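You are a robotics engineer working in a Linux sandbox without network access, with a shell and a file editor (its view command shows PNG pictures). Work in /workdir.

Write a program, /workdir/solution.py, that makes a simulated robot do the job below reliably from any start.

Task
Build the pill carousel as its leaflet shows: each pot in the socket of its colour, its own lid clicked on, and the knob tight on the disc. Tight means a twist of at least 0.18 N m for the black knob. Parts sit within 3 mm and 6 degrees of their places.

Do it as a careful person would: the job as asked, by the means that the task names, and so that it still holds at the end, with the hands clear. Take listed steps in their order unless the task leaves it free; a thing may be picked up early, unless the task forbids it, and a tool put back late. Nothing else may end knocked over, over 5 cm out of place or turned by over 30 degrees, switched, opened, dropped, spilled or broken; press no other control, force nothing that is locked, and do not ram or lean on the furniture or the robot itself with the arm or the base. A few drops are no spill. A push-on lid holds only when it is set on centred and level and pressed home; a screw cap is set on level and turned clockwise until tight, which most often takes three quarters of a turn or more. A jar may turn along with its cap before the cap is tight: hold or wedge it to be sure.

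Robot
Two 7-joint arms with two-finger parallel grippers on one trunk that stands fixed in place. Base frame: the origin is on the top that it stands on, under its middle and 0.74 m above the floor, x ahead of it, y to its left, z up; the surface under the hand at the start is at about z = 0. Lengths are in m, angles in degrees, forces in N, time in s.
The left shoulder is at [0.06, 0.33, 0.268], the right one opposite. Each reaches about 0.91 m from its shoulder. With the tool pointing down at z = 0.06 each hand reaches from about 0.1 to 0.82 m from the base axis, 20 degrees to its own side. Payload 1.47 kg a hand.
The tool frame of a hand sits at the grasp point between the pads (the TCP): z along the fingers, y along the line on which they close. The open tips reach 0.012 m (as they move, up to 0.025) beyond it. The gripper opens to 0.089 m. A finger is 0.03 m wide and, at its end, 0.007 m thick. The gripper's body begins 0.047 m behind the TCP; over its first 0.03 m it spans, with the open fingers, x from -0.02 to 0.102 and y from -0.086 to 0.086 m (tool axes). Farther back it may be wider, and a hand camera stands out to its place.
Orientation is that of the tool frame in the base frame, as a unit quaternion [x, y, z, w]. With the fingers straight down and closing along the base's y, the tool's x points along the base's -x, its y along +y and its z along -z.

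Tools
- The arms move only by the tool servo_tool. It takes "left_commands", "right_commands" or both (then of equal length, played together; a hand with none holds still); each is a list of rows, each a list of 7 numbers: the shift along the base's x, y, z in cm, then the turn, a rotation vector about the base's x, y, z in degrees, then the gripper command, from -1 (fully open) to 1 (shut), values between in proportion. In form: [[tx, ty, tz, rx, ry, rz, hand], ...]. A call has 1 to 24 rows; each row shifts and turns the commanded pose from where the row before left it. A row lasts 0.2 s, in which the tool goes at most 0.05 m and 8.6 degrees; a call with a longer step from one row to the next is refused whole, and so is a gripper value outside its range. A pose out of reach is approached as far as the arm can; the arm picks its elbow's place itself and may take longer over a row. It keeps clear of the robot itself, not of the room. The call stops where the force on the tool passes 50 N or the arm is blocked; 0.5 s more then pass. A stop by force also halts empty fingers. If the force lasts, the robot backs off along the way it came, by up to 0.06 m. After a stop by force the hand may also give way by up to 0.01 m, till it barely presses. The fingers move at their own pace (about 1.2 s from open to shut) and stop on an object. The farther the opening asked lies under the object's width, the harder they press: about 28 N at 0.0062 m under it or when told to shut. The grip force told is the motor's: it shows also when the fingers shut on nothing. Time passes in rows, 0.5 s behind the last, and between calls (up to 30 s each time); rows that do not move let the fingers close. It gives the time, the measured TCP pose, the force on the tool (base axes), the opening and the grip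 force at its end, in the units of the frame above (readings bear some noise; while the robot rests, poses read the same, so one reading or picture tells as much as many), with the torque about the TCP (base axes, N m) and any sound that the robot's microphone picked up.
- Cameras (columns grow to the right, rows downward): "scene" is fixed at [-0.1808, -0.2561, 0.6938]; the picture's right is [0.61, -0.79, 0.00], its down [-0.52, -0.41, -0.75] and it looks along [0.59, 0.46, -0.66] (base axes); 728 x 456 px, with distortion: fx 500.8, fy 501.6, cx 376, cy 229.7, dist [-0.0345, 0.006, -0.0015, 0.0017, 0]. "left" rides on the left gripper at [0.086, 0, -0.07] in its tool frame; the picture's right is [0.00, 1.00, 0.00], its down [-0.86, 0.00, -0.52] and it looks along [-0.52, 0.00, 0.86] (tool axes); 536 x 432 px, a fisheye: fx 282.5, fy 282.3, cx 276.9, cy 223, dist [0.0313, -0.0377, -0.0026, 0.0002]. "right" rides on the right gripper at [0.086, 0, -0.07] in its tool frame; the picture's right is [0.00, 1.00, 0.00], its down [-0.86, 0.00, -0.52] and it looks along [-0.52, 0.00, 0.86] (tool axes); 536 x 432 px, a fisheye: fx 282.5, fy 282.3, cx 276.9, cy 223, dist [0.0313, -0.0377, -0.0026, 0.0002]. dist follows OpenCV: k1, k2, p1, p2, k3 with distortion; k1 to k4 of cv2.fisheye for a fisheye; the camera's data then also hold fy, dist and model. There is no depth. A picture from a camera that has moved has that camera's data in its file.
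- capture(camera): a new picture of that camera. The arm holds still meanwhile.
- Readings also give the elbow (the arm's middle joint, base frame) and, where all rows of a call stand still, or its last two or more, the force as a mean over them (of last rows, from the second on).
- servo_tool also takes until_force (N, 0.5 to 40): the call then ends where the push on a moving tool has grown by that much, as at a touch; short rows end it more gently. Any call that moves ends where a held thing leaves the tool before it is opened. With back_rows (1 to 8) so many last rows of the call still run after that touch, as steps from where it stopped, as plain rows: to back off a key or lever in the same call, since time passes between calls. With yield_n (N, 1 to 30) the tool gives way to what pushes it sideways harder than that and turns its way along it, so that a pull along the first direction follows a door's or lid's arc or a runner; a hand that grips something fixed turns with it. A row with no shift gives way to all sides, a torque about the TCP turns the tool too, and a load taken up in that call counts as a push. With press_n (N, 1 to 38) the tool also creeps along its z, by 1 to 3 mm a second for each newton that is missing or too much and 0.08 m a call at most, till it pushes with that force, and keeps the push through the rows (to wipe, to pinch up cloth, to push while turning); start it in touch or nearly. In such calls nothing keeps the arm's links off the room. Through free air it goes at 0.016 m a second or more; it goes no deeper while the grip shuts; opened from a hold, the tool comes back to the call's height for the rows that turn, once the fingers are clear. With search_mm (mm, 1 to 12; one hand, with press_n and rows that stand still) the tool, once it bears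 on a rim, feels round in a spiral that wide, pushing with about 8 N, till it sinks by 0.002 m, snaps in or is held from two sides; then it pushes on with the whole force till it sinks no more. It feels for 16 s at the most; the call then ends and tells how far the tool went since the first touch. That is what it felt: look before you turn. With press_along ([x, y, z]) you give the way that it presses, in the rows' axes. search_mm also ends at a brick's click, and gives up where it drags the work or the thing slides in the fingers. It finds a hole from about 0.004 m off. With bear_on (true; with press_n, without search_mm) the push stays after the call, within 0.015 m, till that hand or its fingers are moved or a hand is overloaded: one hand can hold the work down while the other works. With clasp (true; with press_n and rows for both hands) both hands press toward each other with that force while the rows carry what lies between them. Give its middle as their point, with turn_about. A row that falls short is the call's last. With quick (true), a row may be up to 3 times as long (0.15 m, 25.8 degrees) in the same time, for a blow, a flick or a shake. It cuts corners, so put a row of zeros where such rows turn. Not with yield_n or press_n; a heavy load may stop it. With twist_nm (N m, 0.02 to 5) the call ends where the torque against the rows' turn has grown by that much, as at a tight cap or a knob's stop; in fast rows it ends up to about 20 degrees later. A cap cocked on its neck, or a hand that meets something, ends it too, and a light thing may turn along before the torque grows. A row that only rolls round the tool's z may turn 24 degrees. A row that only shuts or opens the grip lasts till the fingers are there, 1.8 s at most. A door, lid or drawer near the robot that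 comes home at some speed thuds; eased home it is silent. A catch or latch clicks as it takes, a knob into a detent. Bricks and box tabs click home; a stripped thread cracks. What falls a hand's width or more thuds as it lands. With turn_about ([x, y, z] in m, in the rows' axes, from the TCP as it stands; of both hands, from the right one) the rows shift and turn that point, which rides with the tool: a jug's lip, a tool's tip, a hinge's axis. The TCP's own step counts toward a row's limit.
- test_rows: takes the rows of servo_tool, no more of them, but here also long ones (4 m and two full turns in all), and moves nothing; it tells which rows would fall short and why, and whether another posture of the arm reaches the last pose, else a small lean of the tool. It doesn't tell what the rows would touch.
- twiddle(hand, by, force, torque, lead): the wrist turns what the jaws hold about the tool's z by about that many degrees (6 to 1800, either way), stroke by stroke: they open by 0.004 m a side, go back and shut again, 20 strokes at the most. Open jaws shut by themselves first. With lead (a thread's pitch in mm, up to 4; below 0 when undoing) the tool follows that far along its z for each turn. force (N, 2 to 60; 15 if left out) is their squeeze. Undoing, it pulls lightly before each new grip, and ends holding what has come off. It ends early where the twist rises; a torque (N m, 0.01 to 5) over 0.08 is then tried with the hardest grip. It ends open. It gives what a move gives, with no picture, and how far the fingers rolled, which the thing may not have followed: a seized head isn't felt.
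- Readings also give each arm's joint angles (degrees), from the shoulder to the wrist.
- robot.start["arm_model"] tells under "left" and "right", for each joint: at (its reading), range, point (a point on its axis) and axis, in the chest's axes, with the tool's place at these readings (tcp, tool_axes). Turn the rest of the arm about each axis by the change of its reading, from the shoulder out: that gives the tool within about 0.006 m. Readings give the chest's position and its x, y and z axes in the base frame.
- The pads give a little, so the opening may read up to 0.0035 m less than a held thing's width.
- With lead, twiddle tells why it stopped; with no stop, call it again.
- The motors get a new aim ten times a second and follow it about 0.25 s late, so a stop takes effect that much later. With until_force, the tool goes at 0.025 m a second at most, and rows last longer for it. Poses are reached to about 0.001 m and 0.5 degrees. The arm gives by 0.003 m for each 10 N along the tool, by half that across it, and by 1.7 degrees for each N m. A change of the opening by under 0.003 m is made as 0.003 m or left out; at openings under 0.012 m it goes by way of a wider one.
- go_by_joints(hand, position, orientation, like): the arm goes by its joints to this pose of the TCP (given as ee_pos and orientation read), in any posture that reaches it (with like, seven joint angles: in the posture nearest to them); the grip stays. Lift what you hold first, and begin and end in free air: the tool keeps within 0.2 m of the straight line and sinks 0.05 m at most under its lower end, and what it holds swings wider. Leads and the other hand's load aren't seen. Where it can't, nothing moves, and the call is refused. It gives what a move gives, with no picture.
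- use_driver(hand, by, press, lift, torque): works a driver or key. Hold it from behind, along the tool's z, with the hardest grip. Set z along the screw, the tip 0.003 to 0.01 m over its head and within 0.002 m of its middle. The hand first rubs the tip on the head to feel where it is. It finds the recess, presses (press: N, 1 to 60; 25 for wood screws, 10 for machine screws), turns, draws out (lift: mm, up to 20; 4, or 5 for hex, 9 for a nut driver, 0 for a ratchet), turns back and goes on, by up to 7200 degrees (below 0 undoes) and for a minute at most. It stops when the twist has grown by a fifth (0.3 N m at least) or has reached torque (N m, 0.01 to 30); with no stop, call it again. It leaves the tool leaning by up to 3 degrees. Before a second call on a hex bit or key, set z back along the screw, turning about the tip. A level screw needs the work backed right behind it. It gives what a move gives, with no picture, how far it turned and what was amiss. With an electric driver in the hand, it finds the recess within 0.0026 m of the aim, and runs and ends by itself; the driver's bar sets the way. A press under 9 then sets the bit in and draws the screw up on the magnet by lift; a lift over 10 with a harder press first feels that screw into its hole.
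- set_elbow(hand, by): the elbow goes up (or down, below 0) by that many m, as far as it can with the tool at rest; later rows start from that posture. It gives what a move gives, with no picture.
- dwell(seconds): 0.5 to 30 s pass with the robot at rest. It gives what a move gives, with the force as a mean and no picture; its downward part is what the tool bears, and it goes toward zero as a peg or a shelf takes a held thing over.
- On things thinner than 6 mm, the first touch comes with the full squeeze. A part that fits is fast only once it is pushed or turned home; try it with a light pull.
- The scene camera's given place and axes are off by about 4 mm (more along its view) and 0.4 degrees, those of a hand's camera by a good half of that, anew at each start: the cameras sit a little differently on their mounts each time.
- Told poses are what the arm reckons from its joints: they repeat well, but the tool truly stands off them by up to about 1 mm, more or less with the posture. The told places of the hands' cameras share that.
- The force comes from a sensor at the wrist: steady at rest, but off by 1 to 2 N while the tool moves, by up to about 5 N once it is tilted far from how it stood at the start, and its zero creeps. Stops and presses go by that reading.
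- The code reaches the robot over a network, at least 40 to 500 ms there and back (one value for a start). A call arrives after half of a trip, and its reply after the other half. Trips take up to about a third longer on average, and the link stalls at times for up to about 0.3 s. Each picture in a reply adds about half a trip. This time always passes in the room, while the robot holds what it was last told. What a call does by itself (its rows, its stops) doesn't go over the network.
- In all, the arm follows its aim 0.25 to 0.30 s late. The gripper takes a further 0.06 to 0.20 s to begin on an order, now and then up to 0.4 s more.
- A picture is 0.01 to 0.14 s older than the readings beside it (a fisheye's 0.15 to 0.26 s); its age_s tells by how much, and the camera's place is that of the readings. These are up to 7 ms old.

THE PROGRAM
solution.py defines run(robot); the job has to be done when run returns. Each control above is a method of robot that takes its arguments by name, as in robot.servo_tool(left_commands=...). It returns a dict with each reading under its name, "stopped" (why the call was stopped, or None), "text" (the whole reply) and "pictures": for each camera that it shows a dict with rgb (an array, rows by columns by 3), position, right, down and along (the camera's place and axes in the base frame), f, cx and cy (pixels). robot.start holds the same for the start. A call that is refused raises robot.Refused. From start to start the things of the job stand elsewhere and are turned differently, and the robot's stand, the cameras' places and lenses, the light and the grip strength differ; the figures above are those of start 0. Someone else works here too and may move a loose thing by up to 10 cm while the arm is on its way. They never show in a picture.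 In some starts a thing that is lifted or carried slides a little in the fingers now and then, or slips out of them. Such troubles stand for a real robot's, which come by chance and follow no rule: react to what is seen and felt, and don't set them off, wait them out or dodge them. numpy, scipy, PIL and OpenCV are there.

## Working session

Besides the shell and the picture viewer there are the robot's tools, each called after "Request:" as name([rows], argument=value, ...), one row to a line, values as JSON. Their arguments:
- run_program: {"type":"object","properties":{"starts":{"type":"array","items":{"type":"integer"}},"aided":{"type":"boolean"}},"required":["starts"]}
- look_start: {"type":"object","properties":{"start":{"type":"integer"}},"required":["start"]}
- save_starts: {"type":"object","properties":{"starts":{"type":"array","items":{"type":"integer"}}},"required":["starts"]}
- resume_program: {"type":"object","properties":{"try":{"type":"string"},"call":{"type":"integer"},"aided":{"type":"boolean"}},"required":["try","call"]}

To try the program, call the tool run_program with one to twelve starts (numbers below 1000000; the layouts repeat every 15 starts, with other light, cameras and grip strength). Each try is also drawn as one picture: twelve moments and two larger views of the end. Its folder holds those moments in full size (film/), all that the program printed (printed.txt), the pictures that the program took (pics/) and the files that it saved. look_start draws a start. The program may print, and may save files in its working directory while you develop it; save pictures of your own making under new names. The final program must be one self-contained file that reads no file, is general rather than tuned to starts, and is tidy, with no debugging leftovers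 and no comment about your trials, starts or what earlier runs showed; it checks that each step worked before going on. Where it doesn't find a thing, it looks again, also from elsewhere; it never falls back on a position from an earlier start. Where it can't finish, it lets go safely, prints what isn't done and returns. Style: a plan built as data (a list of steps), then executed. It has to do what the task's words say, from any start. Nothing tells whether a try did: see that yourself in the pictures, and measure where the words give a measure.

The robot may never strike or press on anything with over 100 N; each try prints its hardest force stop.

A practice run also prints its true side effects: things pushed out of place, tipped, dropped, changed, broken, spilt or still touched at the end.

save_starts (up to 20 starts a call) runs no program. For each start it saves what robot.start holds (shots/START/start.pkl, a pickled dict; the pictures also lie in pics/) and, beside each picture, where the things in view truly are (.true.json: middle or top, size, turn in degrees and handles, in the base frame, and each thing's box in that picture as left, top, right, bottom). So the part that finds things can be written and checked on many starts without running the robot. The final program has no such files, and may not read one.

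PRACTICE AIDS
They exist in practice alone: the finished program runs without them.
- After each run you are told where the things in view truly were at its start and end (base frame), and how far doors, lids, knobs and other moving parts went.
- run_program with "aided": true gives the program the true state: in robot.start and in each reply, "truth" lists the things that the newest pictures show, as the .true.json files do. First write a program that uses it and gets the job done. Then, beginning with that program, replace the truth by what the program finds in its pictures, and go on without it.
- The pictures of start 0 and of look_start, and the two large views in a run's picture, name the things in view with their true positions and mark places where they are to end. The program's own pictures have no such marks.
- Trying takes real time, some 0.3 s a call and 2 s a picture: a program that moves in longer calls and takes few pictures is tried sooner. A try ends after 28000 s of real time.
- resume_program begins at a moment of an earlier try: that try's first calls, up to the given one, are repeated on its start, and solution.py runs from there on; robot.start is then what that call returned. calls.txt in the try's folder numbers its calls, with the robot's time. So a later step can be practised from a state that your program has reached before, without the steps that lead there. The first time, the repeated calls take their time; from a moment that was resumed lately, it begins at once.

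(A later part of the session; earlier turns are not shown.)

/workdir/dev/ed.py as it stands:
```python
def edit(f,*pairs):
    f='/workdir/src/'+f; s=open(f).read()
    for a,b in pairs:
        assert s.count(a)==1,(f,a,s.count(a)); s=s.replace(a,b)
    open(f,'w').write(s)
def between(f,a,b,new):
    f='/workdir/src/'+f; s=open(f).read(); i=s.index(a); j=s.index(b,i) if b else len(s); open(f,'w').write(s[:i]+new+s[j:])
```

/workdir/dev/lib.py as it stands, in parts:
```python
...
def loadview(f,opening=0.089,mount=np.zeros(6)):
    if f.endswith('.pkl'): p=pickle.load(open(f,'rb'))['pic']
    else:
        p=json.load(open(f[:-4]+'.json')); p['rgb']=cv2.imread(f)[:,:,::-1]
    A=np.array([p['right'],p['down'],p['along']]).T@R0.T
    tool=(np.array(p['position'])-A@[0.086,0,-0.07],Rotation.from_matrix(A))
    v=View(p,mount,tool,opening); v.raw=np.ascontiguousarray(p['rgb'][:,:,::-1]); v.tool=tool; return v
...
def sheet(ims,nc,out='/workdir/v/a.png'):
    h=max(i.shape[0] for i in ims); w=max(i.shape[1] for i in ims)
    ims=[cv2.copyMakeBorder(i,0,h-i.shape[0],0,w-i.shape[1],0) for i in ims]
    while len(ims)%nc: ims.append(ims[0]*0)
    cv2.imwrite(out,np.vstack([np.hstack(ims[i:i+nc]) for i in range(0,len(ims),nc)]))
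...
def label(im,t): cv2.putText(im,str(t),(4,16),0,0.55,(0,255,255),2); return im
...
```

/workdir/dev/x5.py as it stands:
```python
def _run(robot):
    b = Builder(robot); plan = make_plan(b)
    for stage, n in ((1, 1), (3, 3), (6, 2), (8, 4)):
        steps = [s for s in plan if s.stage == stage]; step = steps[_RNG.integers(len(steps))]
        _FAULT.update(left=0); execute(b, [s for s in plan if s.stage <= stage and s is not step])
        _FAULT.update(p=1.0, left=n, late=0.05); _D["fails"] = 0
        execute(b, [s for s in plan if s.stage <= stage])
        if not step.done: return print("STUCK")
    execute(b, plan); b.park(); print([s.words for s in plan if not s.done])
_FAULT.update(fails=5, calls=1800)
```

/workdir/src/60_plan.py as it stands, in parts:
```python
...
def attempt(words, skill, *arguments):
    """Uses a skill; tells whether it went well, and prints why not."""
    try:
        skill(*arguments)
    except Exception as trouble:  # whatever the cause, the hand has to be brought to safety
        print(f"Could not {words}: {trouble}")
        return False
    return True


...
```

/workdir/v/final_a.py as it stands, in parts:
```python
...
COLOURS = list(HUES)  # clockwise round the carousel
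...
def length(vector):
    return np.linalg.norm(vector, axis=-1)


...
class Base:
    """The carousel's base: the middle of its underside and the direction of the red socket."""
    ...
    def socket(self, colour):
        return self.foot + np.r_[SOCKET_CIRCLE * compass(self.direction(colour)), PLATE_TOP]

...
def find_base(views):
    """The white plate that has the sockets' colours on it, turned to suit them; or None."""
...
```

Request:
run_program(starts=[105,106,107,108,109,110,111,112,113,117,118,119])

```text
start 105: the program ran to its end; ended at 902 s after 458 calls; force stops 0; side effects: none; picture: runs/029_start105/film.png
truly, at the start (base frame, m): carousel base middle [0.406, 0.255, 0.041], turned 82.0 degrees; red pill pot middle [0.188, 0.334, 0.018], turned -114.0 degrees; orange pill pot middle [0.422, 0.445, 0.018], turned 86.0 degrees; yellow pill pot middle [0.271, 0.365, 0.018], turned -147.0 degrees; green pill pot middle [0.198, 0.423, 0.018], turned -140.0 degrees; teal pill pot middle [0.335, 0.493, 0.018], turned 120.0 degrees; blue pill pot middle [0.49, 0.5, 0.018], turned -59.0 degrees; purple pill pot middle [0.571, 0.524, 0.018], turned 34.0 degrees; grey locking disc middle [0.16, 0.563, 0.009], turned 144.0 degrees; red pot lid middle [0.226, 0.249, 0.006], turned 178.0 degrees; orange pot lid middle [0.083, 0.081, 0.006], turned 9.0 degrees; yellow pot lid middle [0.375, -0.072, 0.006], turned 97.0 degrees; green pot lid middle [0.533, -0.015, 0.006], turned -33.0 degrees; teal pot lid middle [0.272, 0.075, 0.006], turned 152.0 degrees; blue pot lid middle [0.194, 0.003, 0.006], turned -93.0 degrees; purple pot lid middle [0.4, 0.1, 0.006], turned -20.0 degrees
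truly, at the end (base frame, m): carousel base middle [0.406, 0.255, 0.041], turned 82.0 degrees; purple pill pot middle [0.358, 0.21, 0.03], turned 35.0 degrees; grey locking disc middle [0.406, 0.254, 0.061], turned 63.0 degrees; red pot lid middle [0.341, 0.264, 0.045], turned -126.0 degrees; orange pot lid middle [0.373, 0.312, 0.045], turned -15.0 degrees; yellow pot lid middle [0.43, 0.316, 0.045], turned 147.0 degrees; green pot lid middle [0.469, 0.275, 0.045], turned 25.0 degrees; teal pot lid middle [0.461, 0.218, 0.045], turned -173.0 degrees; blue pot lid middle [0.412, 0.189, 0.045], turned -48.0 degrees; purple pot lid middle [0.358, 0.21, 0.045], turned 6.0 degrees; black knob middle [0.406, 0.255, 0.08], turned 52.0 degrees; nebuliser compressor middle [0.34, -0.229, 0.046], turned -98.0 degrees; nebuliser leaflet middle [0.561, -0.3, 0.133], turned -98.0 degrees; yellow air filter middle [0.217, -0.354, 0.011], turned -98.0 degrees; white mouthpiece middle [0.203, -0.287, 0.018], turned -113.0 degrees; nebuliser top middle [0.206, -0.216, 0.023], turned -98.0 degrees
The carousel is built.

start 106: the program ran to its end; ended at 997 s after 492 calls; force stops 0; side effects: none; picture: runs/029_start106/film.png
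truly, at the start (base frame, m): carousel base middle [0.375, 0.24, 0.041], turned -91.0 degrees; red pill pot middle [0.184, 0.372, 0.018], turned 18.0 degrees; orange pill pot middle [0.485, 0.58, 0.018], turned 12.0 degrees; yellow pill pot middle [0.196, 0.255, 0.018], turned 161.0 degrees; green pill pot middle [0.393, 0.488, 0.018], turned -176.0 degrees; teal pill pot middle [0.296, 0.47, 0.018], turned 151.0 degrees; blue pill pot middle [0.314, 0.622, 0.018], turned 170.0 degrees; purple pill pot middle [0.329, 0.403, 0.018], turned -44.0 degrees; grey locking disc middle [0.181, 0.575, 0.009], turned 60.0 degrees; red pot lid middle [0.21, 0.168, 0.006], turned -138.0 degrees; orange pot lid middle [0.366, 0.039, 0.006], turned 80.0 degrees; yellow pot lid middle [0.436, 0.089, 0.006], turned -4.0 degrees; green pot lid middle [0.369, -0.058, 0.006], turned -145.0 degrees; teal pot lid middle [0.453, -0.032, 0.006], turned -157.0 degrees; blue pot lid middle [0.072, 0.097, 0.006], turned -137.0 degrees; purple pot lid middle [0.218, 0.075, 0.006], turned -25.0 degrees
truly, at the end (base frame, m): carousel base middle [0.388, 0.267, 0.041], turned -90.0 degrees; red pill pot middle [0.454, 0.268, 0.03], turned -9.0 degrees; green pill pot middle [0.329, 0.238, 0.03], turned 139.0 degrees; teal pill pot middle [0.328, 0.295, 0.03], turned 113.0 degrees; blue pill pot middle [0.373, 0.331, 0.03], turned 120.0 degrees; purple pill pot middle [0.429, 0.32, 0.03], turned -47.0 degrees; grey locking disc middle [0.388, 0.267, 0.061], turned -14.0 degrees; red pot lid middle [0.454, 0.268, 0.045], turned -100.0 degrees; orange pot lid middle [0.43, 0.216, 0.045], turned 151.0 degrees; yellow pot lid middle [0.374, 0.203, 0.045], turned 171.0 degrees; green pot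 lid middle [0.329, 0.238, 0.045], turned -98.0 degrees; teal pot lid middle [0.328, 0.295, 0.045], turned -92.0 degrees; blue pot lid middle [0.373, 0.331, 0.045], turned -170.0 degrees; purple pot lid middle [0.429, 0.32, 0.045], turned 32.0 degrees; black knob middle [0.388, 0.267, 0.081], turned -78.0 degrees; yellow air filter middle [0.274, -0.348, 0.011], turned -91.0 degrees
The carousel is built.

start 107: the program ran to its end; ended at 1043 s after 536 calls; force stops 0; side effects: none; picture: runs/029_start107/film.png
truly, at the start (base frame, m): carousel base middle [0.232, 0.333, 0.041], turned -75.0 degrees; red pill pot middle [0.106, 0.495, 0.018], turned 8.0 degrees; orange pill pot middle [0.173, 0.509, 0.018], turned 103.0 degrees; yellow pill pot middle [0.297, 0.515, 0.018], turned -159.0 degrees; green pill pot middle [0.02, 0.416, 0.018], turned 125.0 degrees; teal pill pot middle [0.0, 0.57, 0.018], turned 74.0 degrees; blue pill pot middle [0.035, 0.206, 0.018], turned -164.0 degrees; purple pill pot middle [0.272, 0.583, 0.018], turned 50.0 degrees; grey locking disc middle [0.137, 0.607, 0.009], turned -176.0 degrees; red pot lid middle [0.406, 0.028, 0.006], turned 28.0 degrees; orange pot lid middle [0.15, 0.074, 0.006], turned 176.0 degrees; yellow pot lid middle [0.315, 0.054, 0.006], turned 172.0 degrees; green pot lid middle [0.162, 0.16, 0.006], turned -120.0 degrees; teal pot lid middle [0.426, 0.144, 0.006], turned -46.0 degrees; blue pot lid middle [0.352, 0.152, 0.006], turned -56.0 degrees; purple pot lid middle [0.146, -0.045, 0.006], turned 35.0 degrees
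truly, at the end (base frame, m): carousel base middle [0.294, 0.262, 0.041], turned -68.0 degrees; grey locking disc middle [0.294, 0.262, 0.061], turned 98.0 degrees; red pot lid middle [0.355, 0.287, 0.045], turned -79.0 degrees; orange pot lid middle [0.351, 0.23, 0.045], turned 127.0 degrees; yellow pot lid middle [0.304, 0.197, 0.045], turned 94.0 degrees; green pot lid middle [0.249, 0.213, 0.045], turned 163.0 degrees; teal pot lid middle [0.228, 0.267, 0.045], turned 104.0 degrees; blue pot lid middle [0.256, 0.317, 0.045], turned -148.0 degrees; purple pot lid middle [0.313, 0.326, 0.045], turned -150.0 degrees; black knob middle [0.294, 0.262, 0.08], turned -70.0 degrees; yellow air filter middle [0.287, -0.274, 0.011], turned -77.0 degrees; white mouthpiece middle [0.25, -0.217, 0.018], turned -92.0 degrees; nebuliser compressor middle [0.359, -0.115, 0.046], turned -77.0 degrees; nebuliser top middle [0.228, -0.149, 0.023], turned -77.0 degrees
The carousel is built.

start 108: the program ran to its end; ended at 905 s after 431 calls; force stops 0; side effects: none; picture: runs/029_start108/film.png
truly, at the start (base frame, m): carousel base middle [0.407, 0.186, 0.041], turned -104.0 degrees; red pill pot middle [0.49, 0.512, 0.018], turned -74.0 degrees; orange pill pot middle [0.543, 0.412, 0.018], turned -19.0 degrees; yellow pill pot middle [0.525, 0.326, 0.018], turned 142.0 degrees; green pill pot middle [0.58, 0.508, 0.018], turned -44.0 degrees; teal pill pot middle [0.244, 0.409, 0.018], turned 114.0 degrees; blue pill pot middle [0.395, 0.414, 0.018], turned 46.0 degrees; purple pill pot middle [0.249, 0.275, 0.018], turned -170.0 degrees; grey locking disc middle [0.294, 0.571, 0.009], turned -62.0 degrees; red pot lid middle [0.146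, 0.033, 0.006], turned 173.0 degrees; orange pot lid middle [0.423, -0.131, 0.006], turned -71.0 degrees; yellow pot lid middle [0.314, -0.051, 0.006], turned 163.0 degrees; green pot lid middle [0.417, -0.019, 0.006], turned 125.0 degrees; teal pot lid middle [0.33, 0.027, 0.006], turned 45.0 degrees; blue pot lid middle [0.171, 0.246, 0.006], turned 61.0 degrees; purple pot lid middle [0.21, 0.003, 0.006], turned 41.0 degrees
truly, at the end (base frame, m): carousel base middle [0.406, 0.186, 0.041], turned -104.0 degrees; green pill pot middle [0.342, 0.173, 0.03], turned -47.0 degrees; teal pill pot middle [0.355, 0.229, 0.03], turned 74.0 degrees; blue pill pot middle [0.407, 0.252, 0.03], turned 20.0 degrees; purple pill pot middle [0.459, 0.226, 0.03], turned -168.0 degrees; grey locking disc middle [0.406, 0.186, 0.061], turned -131.0 degrees; red pot lid middle [0.47, 0.17, 0.045], turned -134.0 degrees; orange pot lid middle [0.433, 0.126, 0.045], turned -33.0 degrees; yellow pot lid middle [0.376, 0.127, 0.045], turned -158.0 degrees; green pot lid middle [0.342, 0.173, 0.045], turned 110.0 degrees; teal pot lid middle [0.355, 0.229, 0.045], turned 76.0 degrees; blue pot lid middle [0.407, 0.252, 0.045], turned 147.0 degrees; purple pot lid middle [0.459, 0.226, 0.045], turned 93.0 degrees; black knob middle [0.406, 0.186, 0.081], turned -113.0 degrees; nebuliser leaflet middle [0.53, -0.364, 0.133], turned -103.0 degrees; nebuliser compressor middle [0.316, -0.272, 0.046], turned -103.0 degrees
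The carousel is built.

start 109: the program ran to its end; ended at 1022 s after 553 calls; force stops 0; side effects: none; picture: runs/029_start109/film.png
truly, at the start (base frame, m): carousel base middle [0.36, 0.195, 0.041], turned -108.0 degrees; red pill pot middle [0.195, 0.38, 0.018], turned 149.0 degrees; orange pill pot middle [0.595, 0.492, 0.018], turned 125.0 degrees; yellow pill pot middle [0.21, 0.537, 0.018], turned 70.0 degrees; green pill pot middle [0.484, 0.575, 0.018], turned -10.0 degrees; teal pill pot middle [0.475, 0.328, 0.018], turned -105.0 degrees; blue pill pot middle [0.206, 0.253, 0.018], turned 75.0 degrees; purple pill pot middle [0.278, 0.585, 0.018], turned 39.0 degrees; grey locking disc middle [0.372, 0.538, 0.009], turned 81.0 degrees; red pot lid middle [0.133, -0.031, 0.006], turned 172.0 degrees; orange pot lid middle [0.137, 0.268, 0.006], turned 94.0 degrees; yellow pot lid middle [0.353, -0.078, 0.006], turned -126.0 degrees; green pot lid middle [0.224, 0.459, 0.006], turned -90.0 degrees; teal pot lid middle [0.332, 0.025, 0.006], turned 148.0 degrees; blue pot lid middle [0.121, 0.192, 0.006], turned 106.0 degrees; purple pot lid middle [0.528, -0.037, 0.006], turned 122.0 degrees
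truly, at the end (base frame, m): carousel base middle [0.36, 0.195, 0.041], turned -108.0 degrees; orange pill pot middle [0.383, 0.133, 0.03], turned 70.0 degrees; yellow pill pot middle [0.325, 0.138, 0.03], turned -22.0 degrees; green pill pot middle [0.294, 0.186, 0.03], turned -42.0 degrees; teal pill pot middle [0.312, 0.241, 0.03], turned -95.0 degrees; grey locking disc middle [0.36, 0.195, 0.061], turned 22.0 degrees; red pot lid middle [0.422, 0.174, 0.045], turned -100.0 degrees; orange pot lid middle [0.383, 0.133, 0.045], turned -120.0 degrees; yellow pot lid middle [0.325, 0.138, 0.045], turned 176.0 degrees; green pot lid middle [0.294, 0.186, 0.045], turned -161.0 degrees; teal pot lid middle [0.312, 0.241, 0.045], turned -169.0 degrees; blue pot lid middle [0.366, 0.26, 0.045], turned 98.0 degrees; purple pot lid middle [0.415, 0.231, 0.045], turned -139.0 degrees; black knob middle [0.36, 0.195, 0.081], turned 27.0 degrees; nebuliser leaflet middle [0.497, -0.316, 0.133], turned -104.0 degrees; nebuliser compressor middle [0.283, -0.22, 0.046], turned -104.0 degrees
Could not click the orange lid on: out of reach
The carousel is built.

start 110: the program ran to its end; ended at 913 s after 490 calls; force stops 0; side effects: none; picture: runs/029_start110/film.png
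truly, at the start (base frame, m): carousel base middle [0.35, 0.24, 0.041], turned -99.0 degrees; red pill pot middle [0.44, 0.612, 0.018], turned -73.0 degrees; orange pill pot middle [0.455, 0.458, 0.018], turned -155.0 degrees; yellow pill pot middle [0.207, 0.113, 0.018], turned -17.0 degrees; green pill pot middle [0.533, 0.589, 0.018], turned -140.0 degrees; teal pill pot middle [0.292, 0.486, 0.018], turned -112.0 degrees; blue pill pot middle [0.427, 0.546, 0.018], turned 81.0 degrees; purple pill pot middle [0.39, 0.401, 0.018], turned 117.0 degrees; grey locking disc middle [0.316, 0.6, 0.009], turned -65.0 degrees; red pot lid middle [0.18, 0.335, 0.006], turned -4.0 degrees; orange pot lid middle [0.274, -0.041, 0.006], turned 23.0 degrees; yellow pot lid middle [0.341, -0.046, 0.006], turned -14.0 degrees; green pot lid middle [0.176, 0.228, 0.006], turned -59.0 degrees; teal pot lid middle [0.504, -0.005, 0.006], turned 158.0 degrees; blue pot lid middle [0.112, 0.057, 0.006], turned 109.0 degrees; purple pot lid middle [0.417, 0.043, 0.006], turned -98.0 degrees
truly, at the end (base frame, m): carousel base middle [0.35, 0.24, 0.041], turned -100.0 degrees; blue pill pot middle [0.346, 0.306, 0.03], turned 45.0 degrees; purple pill pot middle [0.399, 0.284, 0.03], turned 89.0 degrees; grey locking disc middle [0.35, 0.241, 0.061], turned -129.0 degrees; red pot lid middle [0.415, 0.229, 0.045], turned -22.0 degrees; orange pot lid middle [0.382, 0.182, 0.045], turned 90.0 degrees; yellow pot lid middle [0.325, 0.179, 0.045], turned -21.0 degrees; green pot lid middle [0.287, 0.222, 0.045], turned 3.0 degrees; teal pot lid middle [0.296, 0.278, 0.045], turned 166.0 degrees; blue pot lid middle [0.346, 0.306, 0.045], turned 80.0 degrees; purple pot lid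 middle [0.399, 0.284, 0.045], turned -37.0 degrees; black knob middle [0.35, 0.24, 0.081], turned -173.0 degrees; nebuliser leaflet middle [0.523, -0.294, 0.133], turned -99.0 degrees; nebuliser compressor middle [0.303, -0.219, 0.046], turned -99.0 degrees; yellow air filter middle [0.178, -0.342, 0.011], turned -99.0 degrees; white mouthpiece middle [0.164, -0.275, 0.018], turned -114.0 degrees
The carousel is built.

start 111: the program ran to its end; ended at 1164 s after 617 calls; force stops 0; side effects: none; picture: runs/029_start111/film.png
truly, at the start (base frame, m): carousel base middle [0.235, 0.347, 0.041], turned -81.0 degrees; red pill pot middle [-0.001, 0.415, 0.018], turned -4.0 degrees; orange pill pot middle [0.077, 0.439, 0.018], turned -167.0 degrees; yellow pill pot middle [0.112, 0.499, 0.018], turned -88.0 degrees; green pill pot middle [0.293, 0.702, 0.018], turned 20.0 degrees; teal pill pot middle [0.286, 0.569, 0.018], turned 173.0 degrees; blue pill pot middle [0.056, 0.23, 0.018], turned -53.0 degrees; purple pill pot middle [0.271, 0.502, 0.018], turned -87.0 degrees; grey locking disc middle [0.134, 0.657, 0.009], turned -147.0 degrees; red pot lid middle [0.293, 0.155, 0.006], turned -76.0 degrees; orange pot lid middle [0.292, 0.019, 0.006], turned 162.0 degrees; yellow pot lid middle [0.092, 0.037, 0.006], turned 118.0 degrees; green pot lid middle [0.09, 0.118, 0.006], turned 170.0 degrees; teal pot lid middle [0.358, 0.159, 0.006], turned 87.0 degrees; blue pot lid middle [0.367, 0.026, 0.006], turned 64.0 degrees; purple pot lid middle [0.203, 0.179, 0.006], turned -96.0 degrees
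truly, at the end (base frame, m): carousel base middle [0.275, 0.349, 0.041], turned -83.0 degrees; orange pill pot middle [0.321, 0.302, 0.03], turned -137.0 degrees; yellow pill pot middle [0.267, 0.284, 0.03], turned -178.0 degrees; grey locking disc middle [0.275, 0.349, 0.061], turned 140.0 degrees; red pot lid middle [0.34, 0.357, 0.045], turned 47.0 degrees; orange pot lid middle [0.321, 0.302, 0.045], turned 82.0 degrees; yellow pot lid middle [0.267, 0.284, 0.045], turned 166.0 degrees; green pot lid middle [0.218, 0.314, 0.045], turned 99.0 degrees; teal pot lid middle [0.212, 0.371, 0.045], turned -45.0 degrees; blue pot lid middle [0.253, 0.411, 0.045], turned -107.0 degrees; purple pot lid middle [0.309, 0.405, 0.045], turned 46.0 degrees; black knob middle [0.275, 0.349, 0.08], turned -92.0 degrees; yellow air filter middle [0.247, -0.28, 0.011], turned -81.0 degrees; white mouthpiece middle [0.214, -0.221, 0.018], turned -96.0 degrees; nebuliser compressor middle [0.328, -0.125, 0.046], turned -81.0 degrees; nebuliser leaflet middle [0.561, -0.129, 0.133], turned -81.0 degrees
Could not put the green pot in its socket: stopped in row 8 (left hand): the held thing left the tool; the commanded pose is now the measured one
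The carousel is built.

start 112: the program ran to its end; ended at 992 s after 498 calls; force stops 0; side effects: none; picture: runs/029_start112/film.png
truly, at the start (base frame, m): carousel base middle [0.393, 0.248, 0.041], turned -99.0 degrees; red pill pot middle [0.251, 0.493, 0.018], turned -67.0 degrees; orange pill pot middle [0.245, 0.399, 0.018], turned 172.0 degrees; yellow pill pot middle [0.172, 0.207, 0.018], turned 159.0 degrees; green pill pot middle [0.452, 0.405, 0.018], turned 37.0 degrees; teal pill pot middle [0.168, 0.302, 0.018], turned -10.0 degrees; blue pill pot middle [0.558, 0.52, 0.018], turned 28.0 degrees; purple pill pot middle [0.323, 0.434, 0.018], turned 133.0 degrees; grey locking disc middle [0.417, 0.539, 0.009], turned 60.0 degrees; red pot lid middle [0.297, 0.053, 0.006], turned -118.0 degrees; orange pot lid middle [0.12, -0.014, 0.006], turned -123.0 degrees; yellow pot lid middle [0.355, -0.021, 0.006], turned 71.0 degrees; green pot lid middle [0.22, 0.07, 0.006], turned -95.0 degrees; teal pot lid middle [0.393, 0.041, 0.006], turned -48.0 degrees; blue pot lid middle [0.289, -0.075, 0.006], turned -108.0 degrees; purple pot lid middle [0.122, 0.068, 0.006], turned -45.0 degrees
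truly, at the end (base frame, m): carousel base middle [0.392, 0.249, 0.041], turned -99.0 degrees; green pill pot middle [0.329, 0.23, 0.03], turned 5.0 degrees; teal pill pot middle [0.338, 0.286, 0.03], turned -8.0 degrees; blue pill pot middle [0.387, 0.314, 0.03], turned 125.0 degrees; purple pill pot middle [0.44, 0.294, 0.03], turned 107.0 degrees; grey locking disc middle [0.392, 0.249, 0.061], turned 15.0 degrees; red pot lid middle [0.456, 0.239, 0.045], turned -52.0 degrees; orange pot lid middle [0.424, 0.192, 0.045], turned 116.0 degrees; yellow pot lid middle [0.367, 0.188, 0.045], turned 21.0 degrees; green pot lid middle [0.329, 0.23, 0.045], turned 124.0 degrees; teal pot lid middle [0.338, 0.286, 0.045], turned -32.0 degrees; blue pot lid middle [0.387, 0.314, 0.045], turned -172.0 degrees; purple pot lid middle [0.44, 0.294, 0.045], turned 26.0 degrees; black knob middle [0.392, 0.249, 0.081], turned -20.0 degrees; nebuliser leaflet middle [0.516, -0.305, 0.133], turned -102.0 degrees; nebuliser compressor middle [0.301, -0.216, 0.046], turned -102.0 degrees
The carousel is built.

start 113: the program ran to its end; ended at 813 s after 459 calls; force stops 0; side effects: none; picture: runs/029_start113/film.png
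truly, at the start (base frame, m): carousel base middle [0.384, 0.185, 0.041], turned -100.0 degrees; red pill pot middle [0.17, 0.401, 0.018], turned -92.0 degrees; orange pill pot middle [0.397, 0.355, 0.018], turned 154.0 degrees; yellow pill pot middle [0.227, 0.385, 0.018], turned 166.0 degrees; green pill pot middle [0.506, 0.39, 0.018], turned 59.0 degrees; teal pill pot middle [0.55, 0.513, 0.018], turned -8.0 degrees; blue pill pot middle [0.203, 0.262, 0.018], turned -16.0 degrees; purple pill pot middle [0.456, 0.56, 0.018], turned -174.0 degrees; grey locking disc middle [0.273, 0.563, 0.009], turned 30.0 degrees; red pot lid middle [0.428, -0.002, 0.006], turned 8.0 degrees; orange pot lid middle [0.202, 0.123, 0.006], turned 82.0 degrees; yellow pot lid middle [0.337, -0.029, 0.006], turned -167.0 degrees; green pot lid middle [0.342, -0.106, 0.006], turned 86.0 degrees; teal pot lid middle [0.184, -0.11, 0.006], turned -90.0 degrees; blue pot lid middle [0.491, -0.066, 0.006], turned 175.0 degrees; purple pot lid middle [0.168, 0.026, 0.006], turned 122.0 degrees
truly, at the end (base frame, m): carousel base middle [0.333, 0.154, 0.041], turned -101.0 degrees; orange pill pot middle [0.364, 0.095, 0.03], turned 96.0 degrees; yellow pill pot middle [0.306, 0.094, 0.03], turned 73.0 degrees; green pill pot middle [0.269, 0.137, 0.03], turned 14.0 degrees; teal pill pot middle [0.28, 0.193, 0.03], turned -63.0 degrees; grey locking disc middle [0.334, 0.154, 0.061], turned -52.0 degrees; red pot lid middle [0.398, 0.141, 0.045], turned 50.0 degrees; orange pot lid middle [0.364, 0.095, 0.045], turned 98.0 degrees; yellow pot lid middle [0.306, 0.094, 0.045], turned -159.0 degrees; green pot lid middle [0.269, 0.137, 0.045], turned 128.0 degrees; teal pot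 lid middle [0.28, 0.193, 0.045], turned -35.0 degrees; blue pot lid middle [0.332, 0.219, 0.045], turned 149.0 degrees; purple pot lid middle [0.384, 0.196, 0.045], turned 169.0 degrees; black knob middle [0.333, 0.154, 0.08], turned 17.0 degrees; nebuliser compressor middle [0.346, -0.276, 0.046], turned -100.0 degrees; nebuliser leaflet middle [0.565, -0.353, 0.133], turned -100.0 degrees
The carousel is built.

start 117: the program ran to its end; ended at 1025 s after 556 calls; force stops 0; side effects: none; picture: runs/029_start117/film.png
truly, at the start (base frame, m): carousel base middle [0.294, 0.27, 0.041], turned -83.0 degrees; red pill pot middle [0.296, 0.637, 0.018], turned -54.0 degrees; orange pill pot middle [0.106, 0.252, 0.018], turned 119.0 degrees; yellow pill pot middle [0.291, 0.484, 0.018], turned -14.0 degrees; green pill pot middle [0.041, 0.243, 0.018], turned 172.0 degrees; teal pill pot middle [0.228, 0.556, 0.018], turned -57.0 degrees; blue pill pot middle [0.376, 0.462, 0.018], turned -9.0 degrees; purple pill pot middle [0.363, 0.566, 0.018], turned 23.0 degrees; grey locking disc middle [0.113, 0.509, 0.009], turned 149.0 degrees; red pot lid middle [0.345, 0.023, 0.006], turned 86.0 degrees; orange pot lid middle [0.239, 0.086, 0.006], turned 166.0 degrees; yellow pot lid middle [0.251, -0.021, 0.006], turned 163.0 degrees; green pot lid middle [0.146, 0.134, 0.006], turned 159.0 degrees; teal pot lid middle [0.333, 0.094, 0.006], turned -84.0 degrees; blue pot lid middle [0.111, -0.043, 0.006], turned 7.0 degrees; purple pot lid middle [0.398, 0.112, 0.006], turned -76.0 degrees
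truly, at the end (base frame, m): carousel base middle [0.326, 0.24, 0.041], turned -83.0 degrees; grey locking disc middle [0.326, 0.24, 0.061], turned 7.0 degrees; red pot lid middle [0.391, 0.249, 0.045], turned 119.0 degrees; orange pot lid middle [0.373, 0.195, 0.045], turned -164.0 degrees; yellow pot lid middle [0.319, 0.175, 0.045], turned -143.0 degrees; green pot lid middle [0.27, 0.204, 0.045], turned -165.0 degrees; teal pot lid middle [0.263, 0.261, 0.045], turned -77.0 degrees; blue pot lid middle [0.303, 0.302, 0.045], turned 153.0 degrees; purple pot lid middle [0.36, 0.297, 0.045], turned -5.0 degrees; black knob middle [0.326, 0.24, 0.081], turned -44.0 degrees; yellow air filter middle [0.281, -0.367, 0.011], turned -85.0 degrees; white mouthpiece middle [0.252, -0.306, 0.018], turned -100.0 degrees; nebuliser compressor middle [0.373, -0.218, 0.046], turned -85.0 degrees; nebuliser top middle [0.239, -0.235, 0.023], turned -85.0 degrees; nebuliser leaflet middle [0.604, -0.238, 0.133], turned -85.0 degrees; medicine cup middle [0.237, -0.16, 0.029], turned -85.0 degrees
Could not click the yellow lid on: stopped in row 5 (left hand): the held thing left the tool; the commanded pose is now the measured one
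Could not click the blue lid on: stopped in row 7 (left hand): the held thing left the tool; the commanded pose is now the measured one
The carousel is built.

start 118: the program ran to its end; ended at 799 s after 444 calls; force stops 0; side effects: none; picture: runs/029_start118/film.png
truly, at the start (base frame, m): carousel base middle [0.328, 0.258, 0.041], turned -96.0 degrees; red pill pot middle [0.191, 0.377, 0.018], turned 132.0 degrees; orange pill pot middle [0.432, 0.102, 0.018], turned 91.0 degrees; yellow pill pot middle [0.42, 0.451, 0.018], turned -10.0 degrees; green pill pot middle [0.083, 0.467, 0.018], turned 146.0 degrees; teal pill pot middle [0.39, 0.587, 0.018], turned 109.0 degrees; blue pill pot middle [0.338, 0.428, 0.018], turned 87.0 degrees; purple pill pot middle [0.474, 0.533, 0.018], turned 149.0 degrees; grey locking disc middle [0.266, 0.613, 0.009], turned 128.0 degrees; red pot lid middle [0.458, 0.023, 0.006], turned -65.0 degrees; orange pot lid middle [0.132, 0.094, 0.006], turned 144.0 degrees; yellow pot lid middle [0.336, 0.019, 0.006], turned -107.0 degrees; green pot lid middle [0.235, 0.111, 0.006], turned -111.0 degrees; teal pot lid middle [0.167, -0.007, 0.006], turned -83.0 degrees; blue pot lid middle [0.282, -0.046, 0.006], turned 102.0 degrees; purple pot lid middle [0.343, 0.094, 0.006], turned -144.0 degrees
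truly, at the end (base frame, m): carousel base middle [0.328, 0.259, 0.041], turned -96.0 degrees; orange pill pot middle [0.364, 0.203, 0.03], turned 130.0 degrees; yellow pill pot middle [0.306, 0.197, 0.03], turned -58.0 degrees; green pill pot middle [0.266, 0.237, 0.03], turned 85.0 degrees; teal pill pot middle [0.272, 0.293, 0.03], turned 60.0 degrees; grey locking disc middle [0.327, 0.259, 0.061], turned 58.0 degrees; red pot lid middle [0.393, 0.252, 0.045], turned -25.0 degrees; orange pot lid middle [0.364, 0.203, 0.045], turned 180.0 degrees; yellow pot lid middle [0.306, 0.197, 0.045], turned -71.0 degrees; green pot lid middle [0.266, 0.237, 0.045], turned -83.0 degrees; teal pot lid middle [0.272, 0.293, 0.045], turned -7.0 degrees; blue pot lid middle [0.319, 0.324, 0.045], turned 144.0 degrees; purple pot lid middle [0.374, 0.306, 0.045], turned -107.0 degrees; black knob middle [0.328, 0.259, 0.081], turned -156.0 degrees; nebuliser leaflet middle [0.543, -0.267, 0.133], turned -96.0 degrees; nebuliser compressor middle [0.32, -0.203, 0.046], turned -96.0 degrees
The carousel is built.

start 119: the program ran to its end; ended at 1059 s after 649 calls; force stops 0; side effects: none; picture: runs/029_start119/film.png
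truly, at the start (base frame, m): carousel base middle [0.387, 0.234, 0.041], turned -92.0 degrees; red pill pot middle [0.199, 0.294, 0.018], turned 88.0 degrees; orange pill pot middle [0.243, 0.489, 0.018], turned 153.0 degrees; yellow pill pot middle [0.322, 0.614, 0.018], turned 95.0 degrees; green pill pot middle [0.486, 0.402, 0.018], turned 90.0 degrees; teal pill pot middle [0.272, 0.42, 0.018], turned -6.0 degrees; blue pill pot middle [0.178, 0.405, 0.018], turned -30.0 degrees; purple pill pot middle [0.352, 0.413, 0.018], turned 152.0 degrees; grey locking disc middle [0.429, 0.569, 0.009], turned -74.0 degrees; red pot lid middle [0.362, 0.07, 0.006], turned 41.0 degrees; orange pot lid middle [0.27, 0.075, 0.006], turned 147.0 degrees; yellow pot lid middle [0.347, -0.062, 0.006], turned -154.0 degrees; green pot lid middle [0.112, 0.217, 0.006], turned -153.0 degrees; teal pot lid middle [0.452, 0.001, 0.006], turned -113.0 degrees; blue pot lid middle [0.125, -0.06, 0.006], turned 29.0 degrees; purple pot lid middle [0.418, -0.112, 0.006], turned -3.0 degrees
truly, at the end (base frame, m): carousel base middle [0.385, 0.233, 0.041], turned -91.0 degrees; grey locking disc middle [0.386, 0.233, 0.061], turned -123.0 degrees; red pot lid middle [0.451, 0.232, 0.045], turned 68.0 degrees; orange pot lid middle [0.426, 0.181, 0.045], turned 175.0 degrees; yellow pot lid middle [0.37, 0.168, 0.045], turned -61.0 degrees; green pot lid middle [0.326, 0.205, 0.045], turned -113.0 degrees; teal pot lid middle [0.326, 0.262, 0.045], turned -117.0 degrees; blue pot lid middle [0.372, 0.297, 0.045], turned 85.0 degrees; purple pot lid middle [0.427, 0.284, 0.045], turned 65.0 degrees; black knob middle [0.385, 0.233, 0.081], turned 73.0 degrees; nebuliser leaflet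 middle [0.54, -0.315, 0.133], turned -100.0 degrees; nebuliser compressor middle [0.321, -0.237, 0.046], turned -100.0 degrees; yellow air filter middle [0.194, -0.357, 0.011], turned -100.0 degrees; white mouthpiece middle [0.182, -0.29, 0.018], turned -115.0 degrees; nebuliser top middle [0.187, -0.219, 0.023], turned -100.0 degrees; medicine cup middle [0.205, -0.146, 0.029], turned -100.0 degrees
Could not click the purple lid on: stopped in row 5 (left hand): the held thing left the tool; the commanded pose is now the measured one
Could not click the purple lid on: stopped in row 8 (left hand): the held thing left the tool; the commanded pose is now the measured one
The carousel is built.
```

```bash
cd /workdir; ls runs/029_start107 runs/029_start107/film; tail -5 runs/029_start107/calls.txt; python3 - <<'EOF'
import cv2,glob
for f in sorted(glob.glob('/workdir/runs/029_start107/film/*'))[-3:]+['/workdir/runs/029_start107/film.png']: print(f,cv2.imread(f).shape)
EOF
```

```text
runs/029_start107:
calls.txt
film
film.png
pics
printed.txt
solution.py

runs/029_start107/film:
00_0s.png
01_38s.png
02_74s.png
03_112s.png
04_163s.png
05_232s.png
06_324s.png
07_445s.png
08_614s.png
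09_721s.png
10_844s.png
11_1043s.png
532 1034.3 s servo_tool
533 1036.9 s servo_tool
534 1038.5 s servo_tool
535 1038.8 s test_rows
536 1043.0 s servo_tool
/workdir/runs/029_start107/film/09_721s.png (400, 640, 3)
/workdir/runs/029_start107/film/10_844s.png (400, 640, 3)
/workdir/runs/029_start107/film/11_1043s.png (400, 640, 3)
/workdir/runs/029_start107/film.png (1000, 1280, 3)
```

View /workdir/runs/029_start107/film.png

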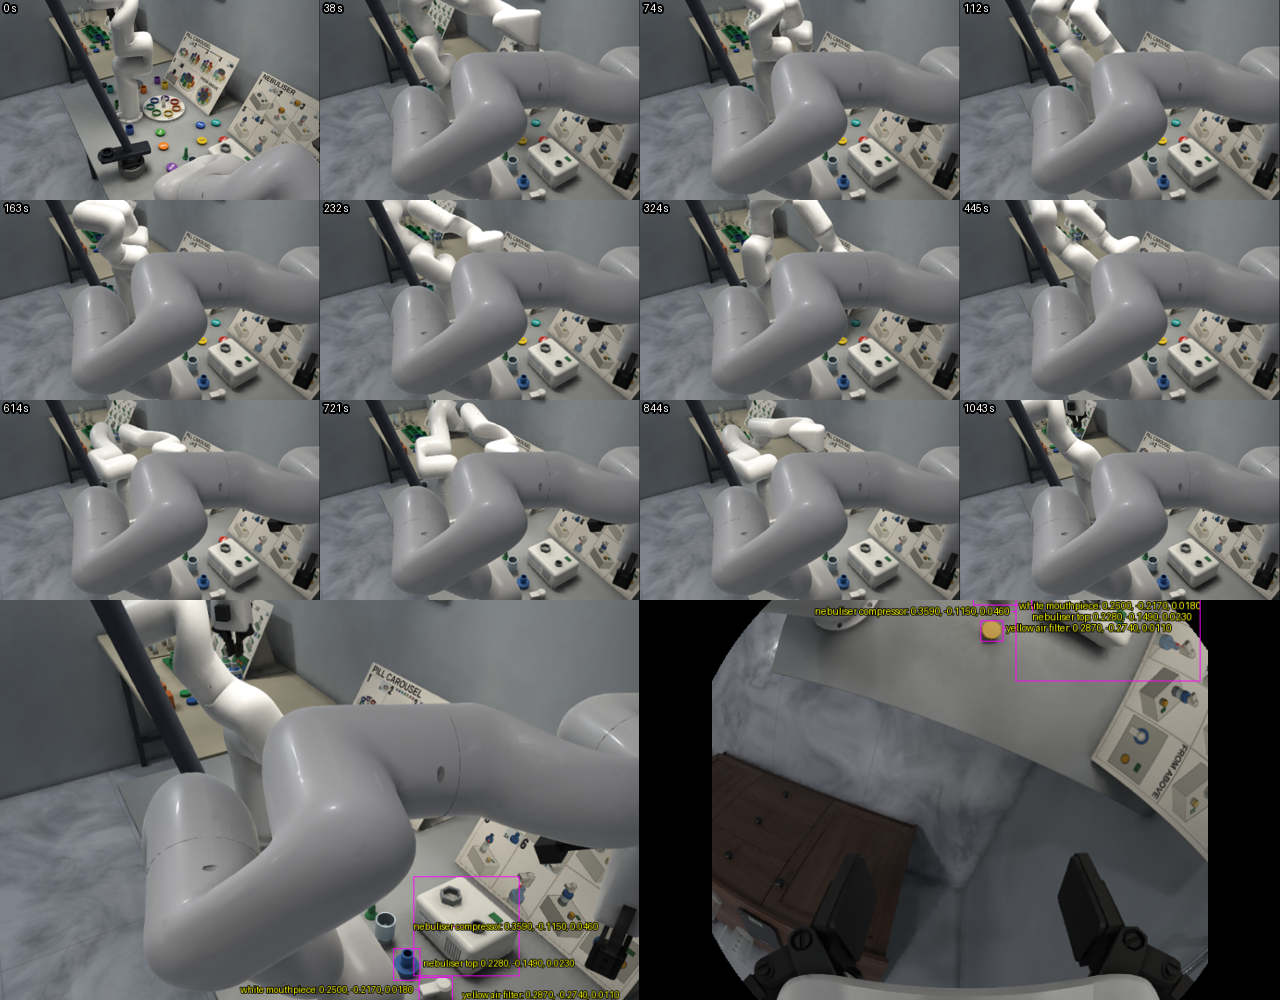

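```bash
cd /workdir/dev; cat > a_tmp.py <<'EOF'
from lib import *
A=[]
for d in sorted(glob.glob('/workdir/runs/029_*')):
    fs=sorted(glob.glob(d+'/pics/*left.png'),key=lambda f:int(f.split('/')[-1].split('_')[0]))
    A.append(label(cv2.resize(cv2.imread(fs[-1]),None,fx=.55,fy=.55,interpolation=cv2.INTER_AREA),d[-3:]))
sheet(A,4)
# true end places (mm): base x,y,turn; lids red..purple; disc; knob
E={105:(406,255,82,341,264,373,312,430,316,469,275,461,218,412,189,358,210,406,254,406,255),
106:(388,267,-90,454,268,430,216,374,203,329,238,328,295,373,331,429,320,388,267,388,267),
107:(294,262,-68,355,287,351,230,304,197,249,213,228,267,256,317,313,326,294,262,294,262),
108:(406,186,-104,470,170,433,126,376,127,342,173,355,229,407,252,459,226,406,186,406,186),
109:(360,195,-108,422,174,383,133,325,138,294,186,312,241,366,260,415,231,360,195,360,195),
110:(350,240,-100,415,229,382,182,325,179,287,222,296,278,346,306,399,284,350,241,350,240),
111:(275,349,-83,340,357,321,302,267,284,218,314,212,371,253,411,309,405,275,349,275,349),
112:(392,249,-99,456,239,424,192,367,188,329,230,338,286,387,314,440,294,392,249,392,249),
113:(333,154,-101,398,141,364,95,306,94,269,137,280,193,332,219,384,196,334,154,333,154),
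117:(326,240,-83,391,249,373,195,319,175,270,204,263,261,303,302,360,297,326,240,326,240),
118:(328,259,-96,393,252,364,203,306,197,266,237,272,293,319,324,374,306,327,259,328,259),
119:(385,233,-91,451,232,426,181,370,168,326,205,326,262,372,297,427,284,386,233,385,233)}
for k,e in E.items():
    b=Base(np.array([e[0],e[1],0])/1e3,e[2]+90); P=np.reshape(e[3:],(-1,2))/1e3
    W=np.array([b.socket(c)[:2] for c in COLOURS]+[b.foot[:2]]*2); print(k,'max off %.1f mm'%(1e3*length(P-W).max()),end='; ')
print()
# when did the base move in 107 and 113?
for r in (107,113,106):
    fs=sorted(glob.glob(f'/workdir/runs/029_start{r}/pics/*left.png'),key=lambda f:int(f.split('/')[-1].split('_')[0])); last=None; out=[]
    for f in fs[1:]:
        v=loadview(f)
        if v.tool[0][2]>0.2 and last is not None: continue
        b=find_base([v])
        if b is not None and (last is None or length(b.foot-last)>0.012): out.append((f.split('/')[-1][:3],b.foot[:2].round(3).tolist())); last=b.foot
    print(r,out)
EOF
python3 a_tmp.py
```

```text
105 max off 1.0 mm; 106 max off 1.4 mm; 107 max off 0.9 mm; 108 max off 0.9 mm; 109 max off 1.2 mm; 110 max off 1.0 mm; 111 max off 1.6 mm; 112 max off 1.2 mm; 113 max off 1.5 mm; 117 max off 1.2 mm; 118 max off 1.2 mm; 119 max off 1.2 mm; 
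107 [('010', [0.236, 0.332]), ('047', [0.274, 0.298]), ('180', [0.286, 0.298]), ('241', [0.222, 0.404]), ('264', [0.288, 0.294]), ('363', [0.208, 0.306]), ('371', [0.28, 0.296]), ('419', [0.292, 0.266]), ('482', [0.242, 0.33]), ('496', [0.294, 0.26])]
113 [('009', [0.328, 0.156]), ('113', [0.34, 0.166]), ('121', [0.332, 0.156]), ('328', [0.4, 0.16]), ('351', [0.332, 0.152])]
106 [('006', [0.372, 0.228]), ('043', [0.392, 0.264]), ('198', [0.254, 0.142]), ('220', [0.384, 0.266]), ('332', [0.288, -0.256]), ('339', [0.384, 0.27])]
```

View /workdir/v/a.png

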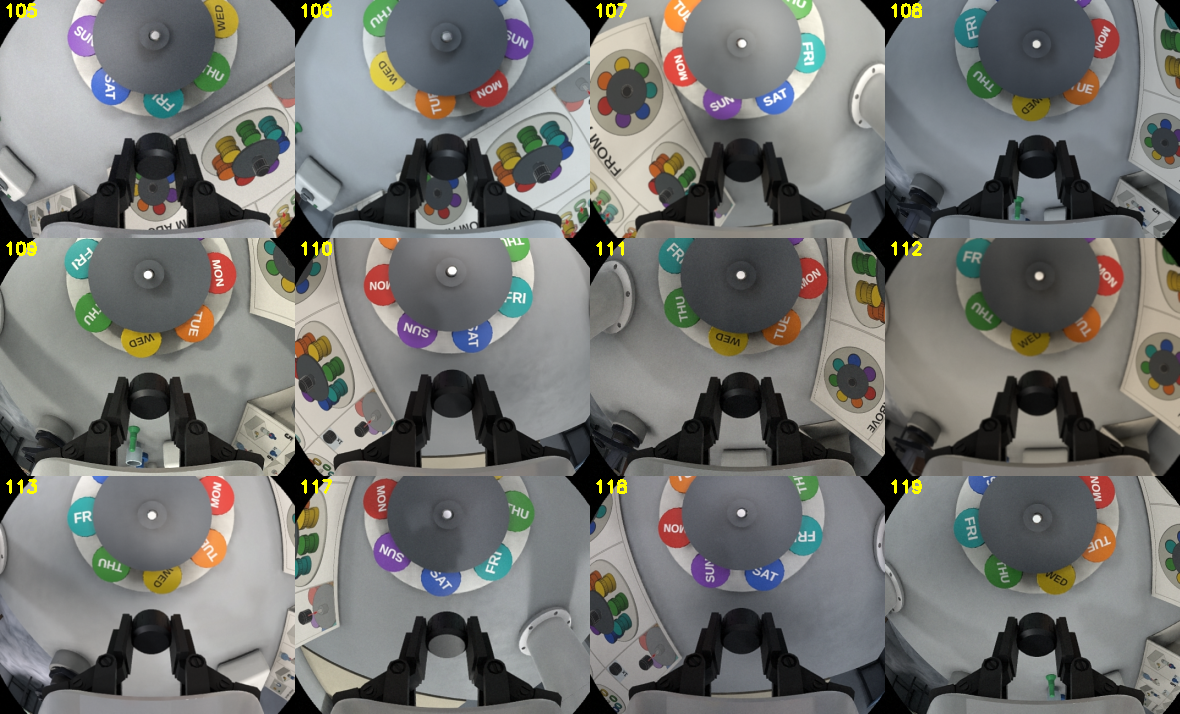

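```bash
cd /workdir/dev; python3 - <<'EOF'
from ed import *
edit('60_plan.py',('print(f"Could not {words}: {trouble}")','print(f"Setback while trying to {words}: {trouble}")'))
EOF
sed -i 's/_FAULT.update(fails=5, calls=1800)/_FAULT.update(fails=3, calls=1600)/; s/((1, 1), (3, 3), (6, 2), (8, 4))/((1, 3), (3, 4), (6, 2), (8, 3))/' x5.py; cd ..; ./mk.sh dev/x5.py
```

```text
2075 solution.py
```

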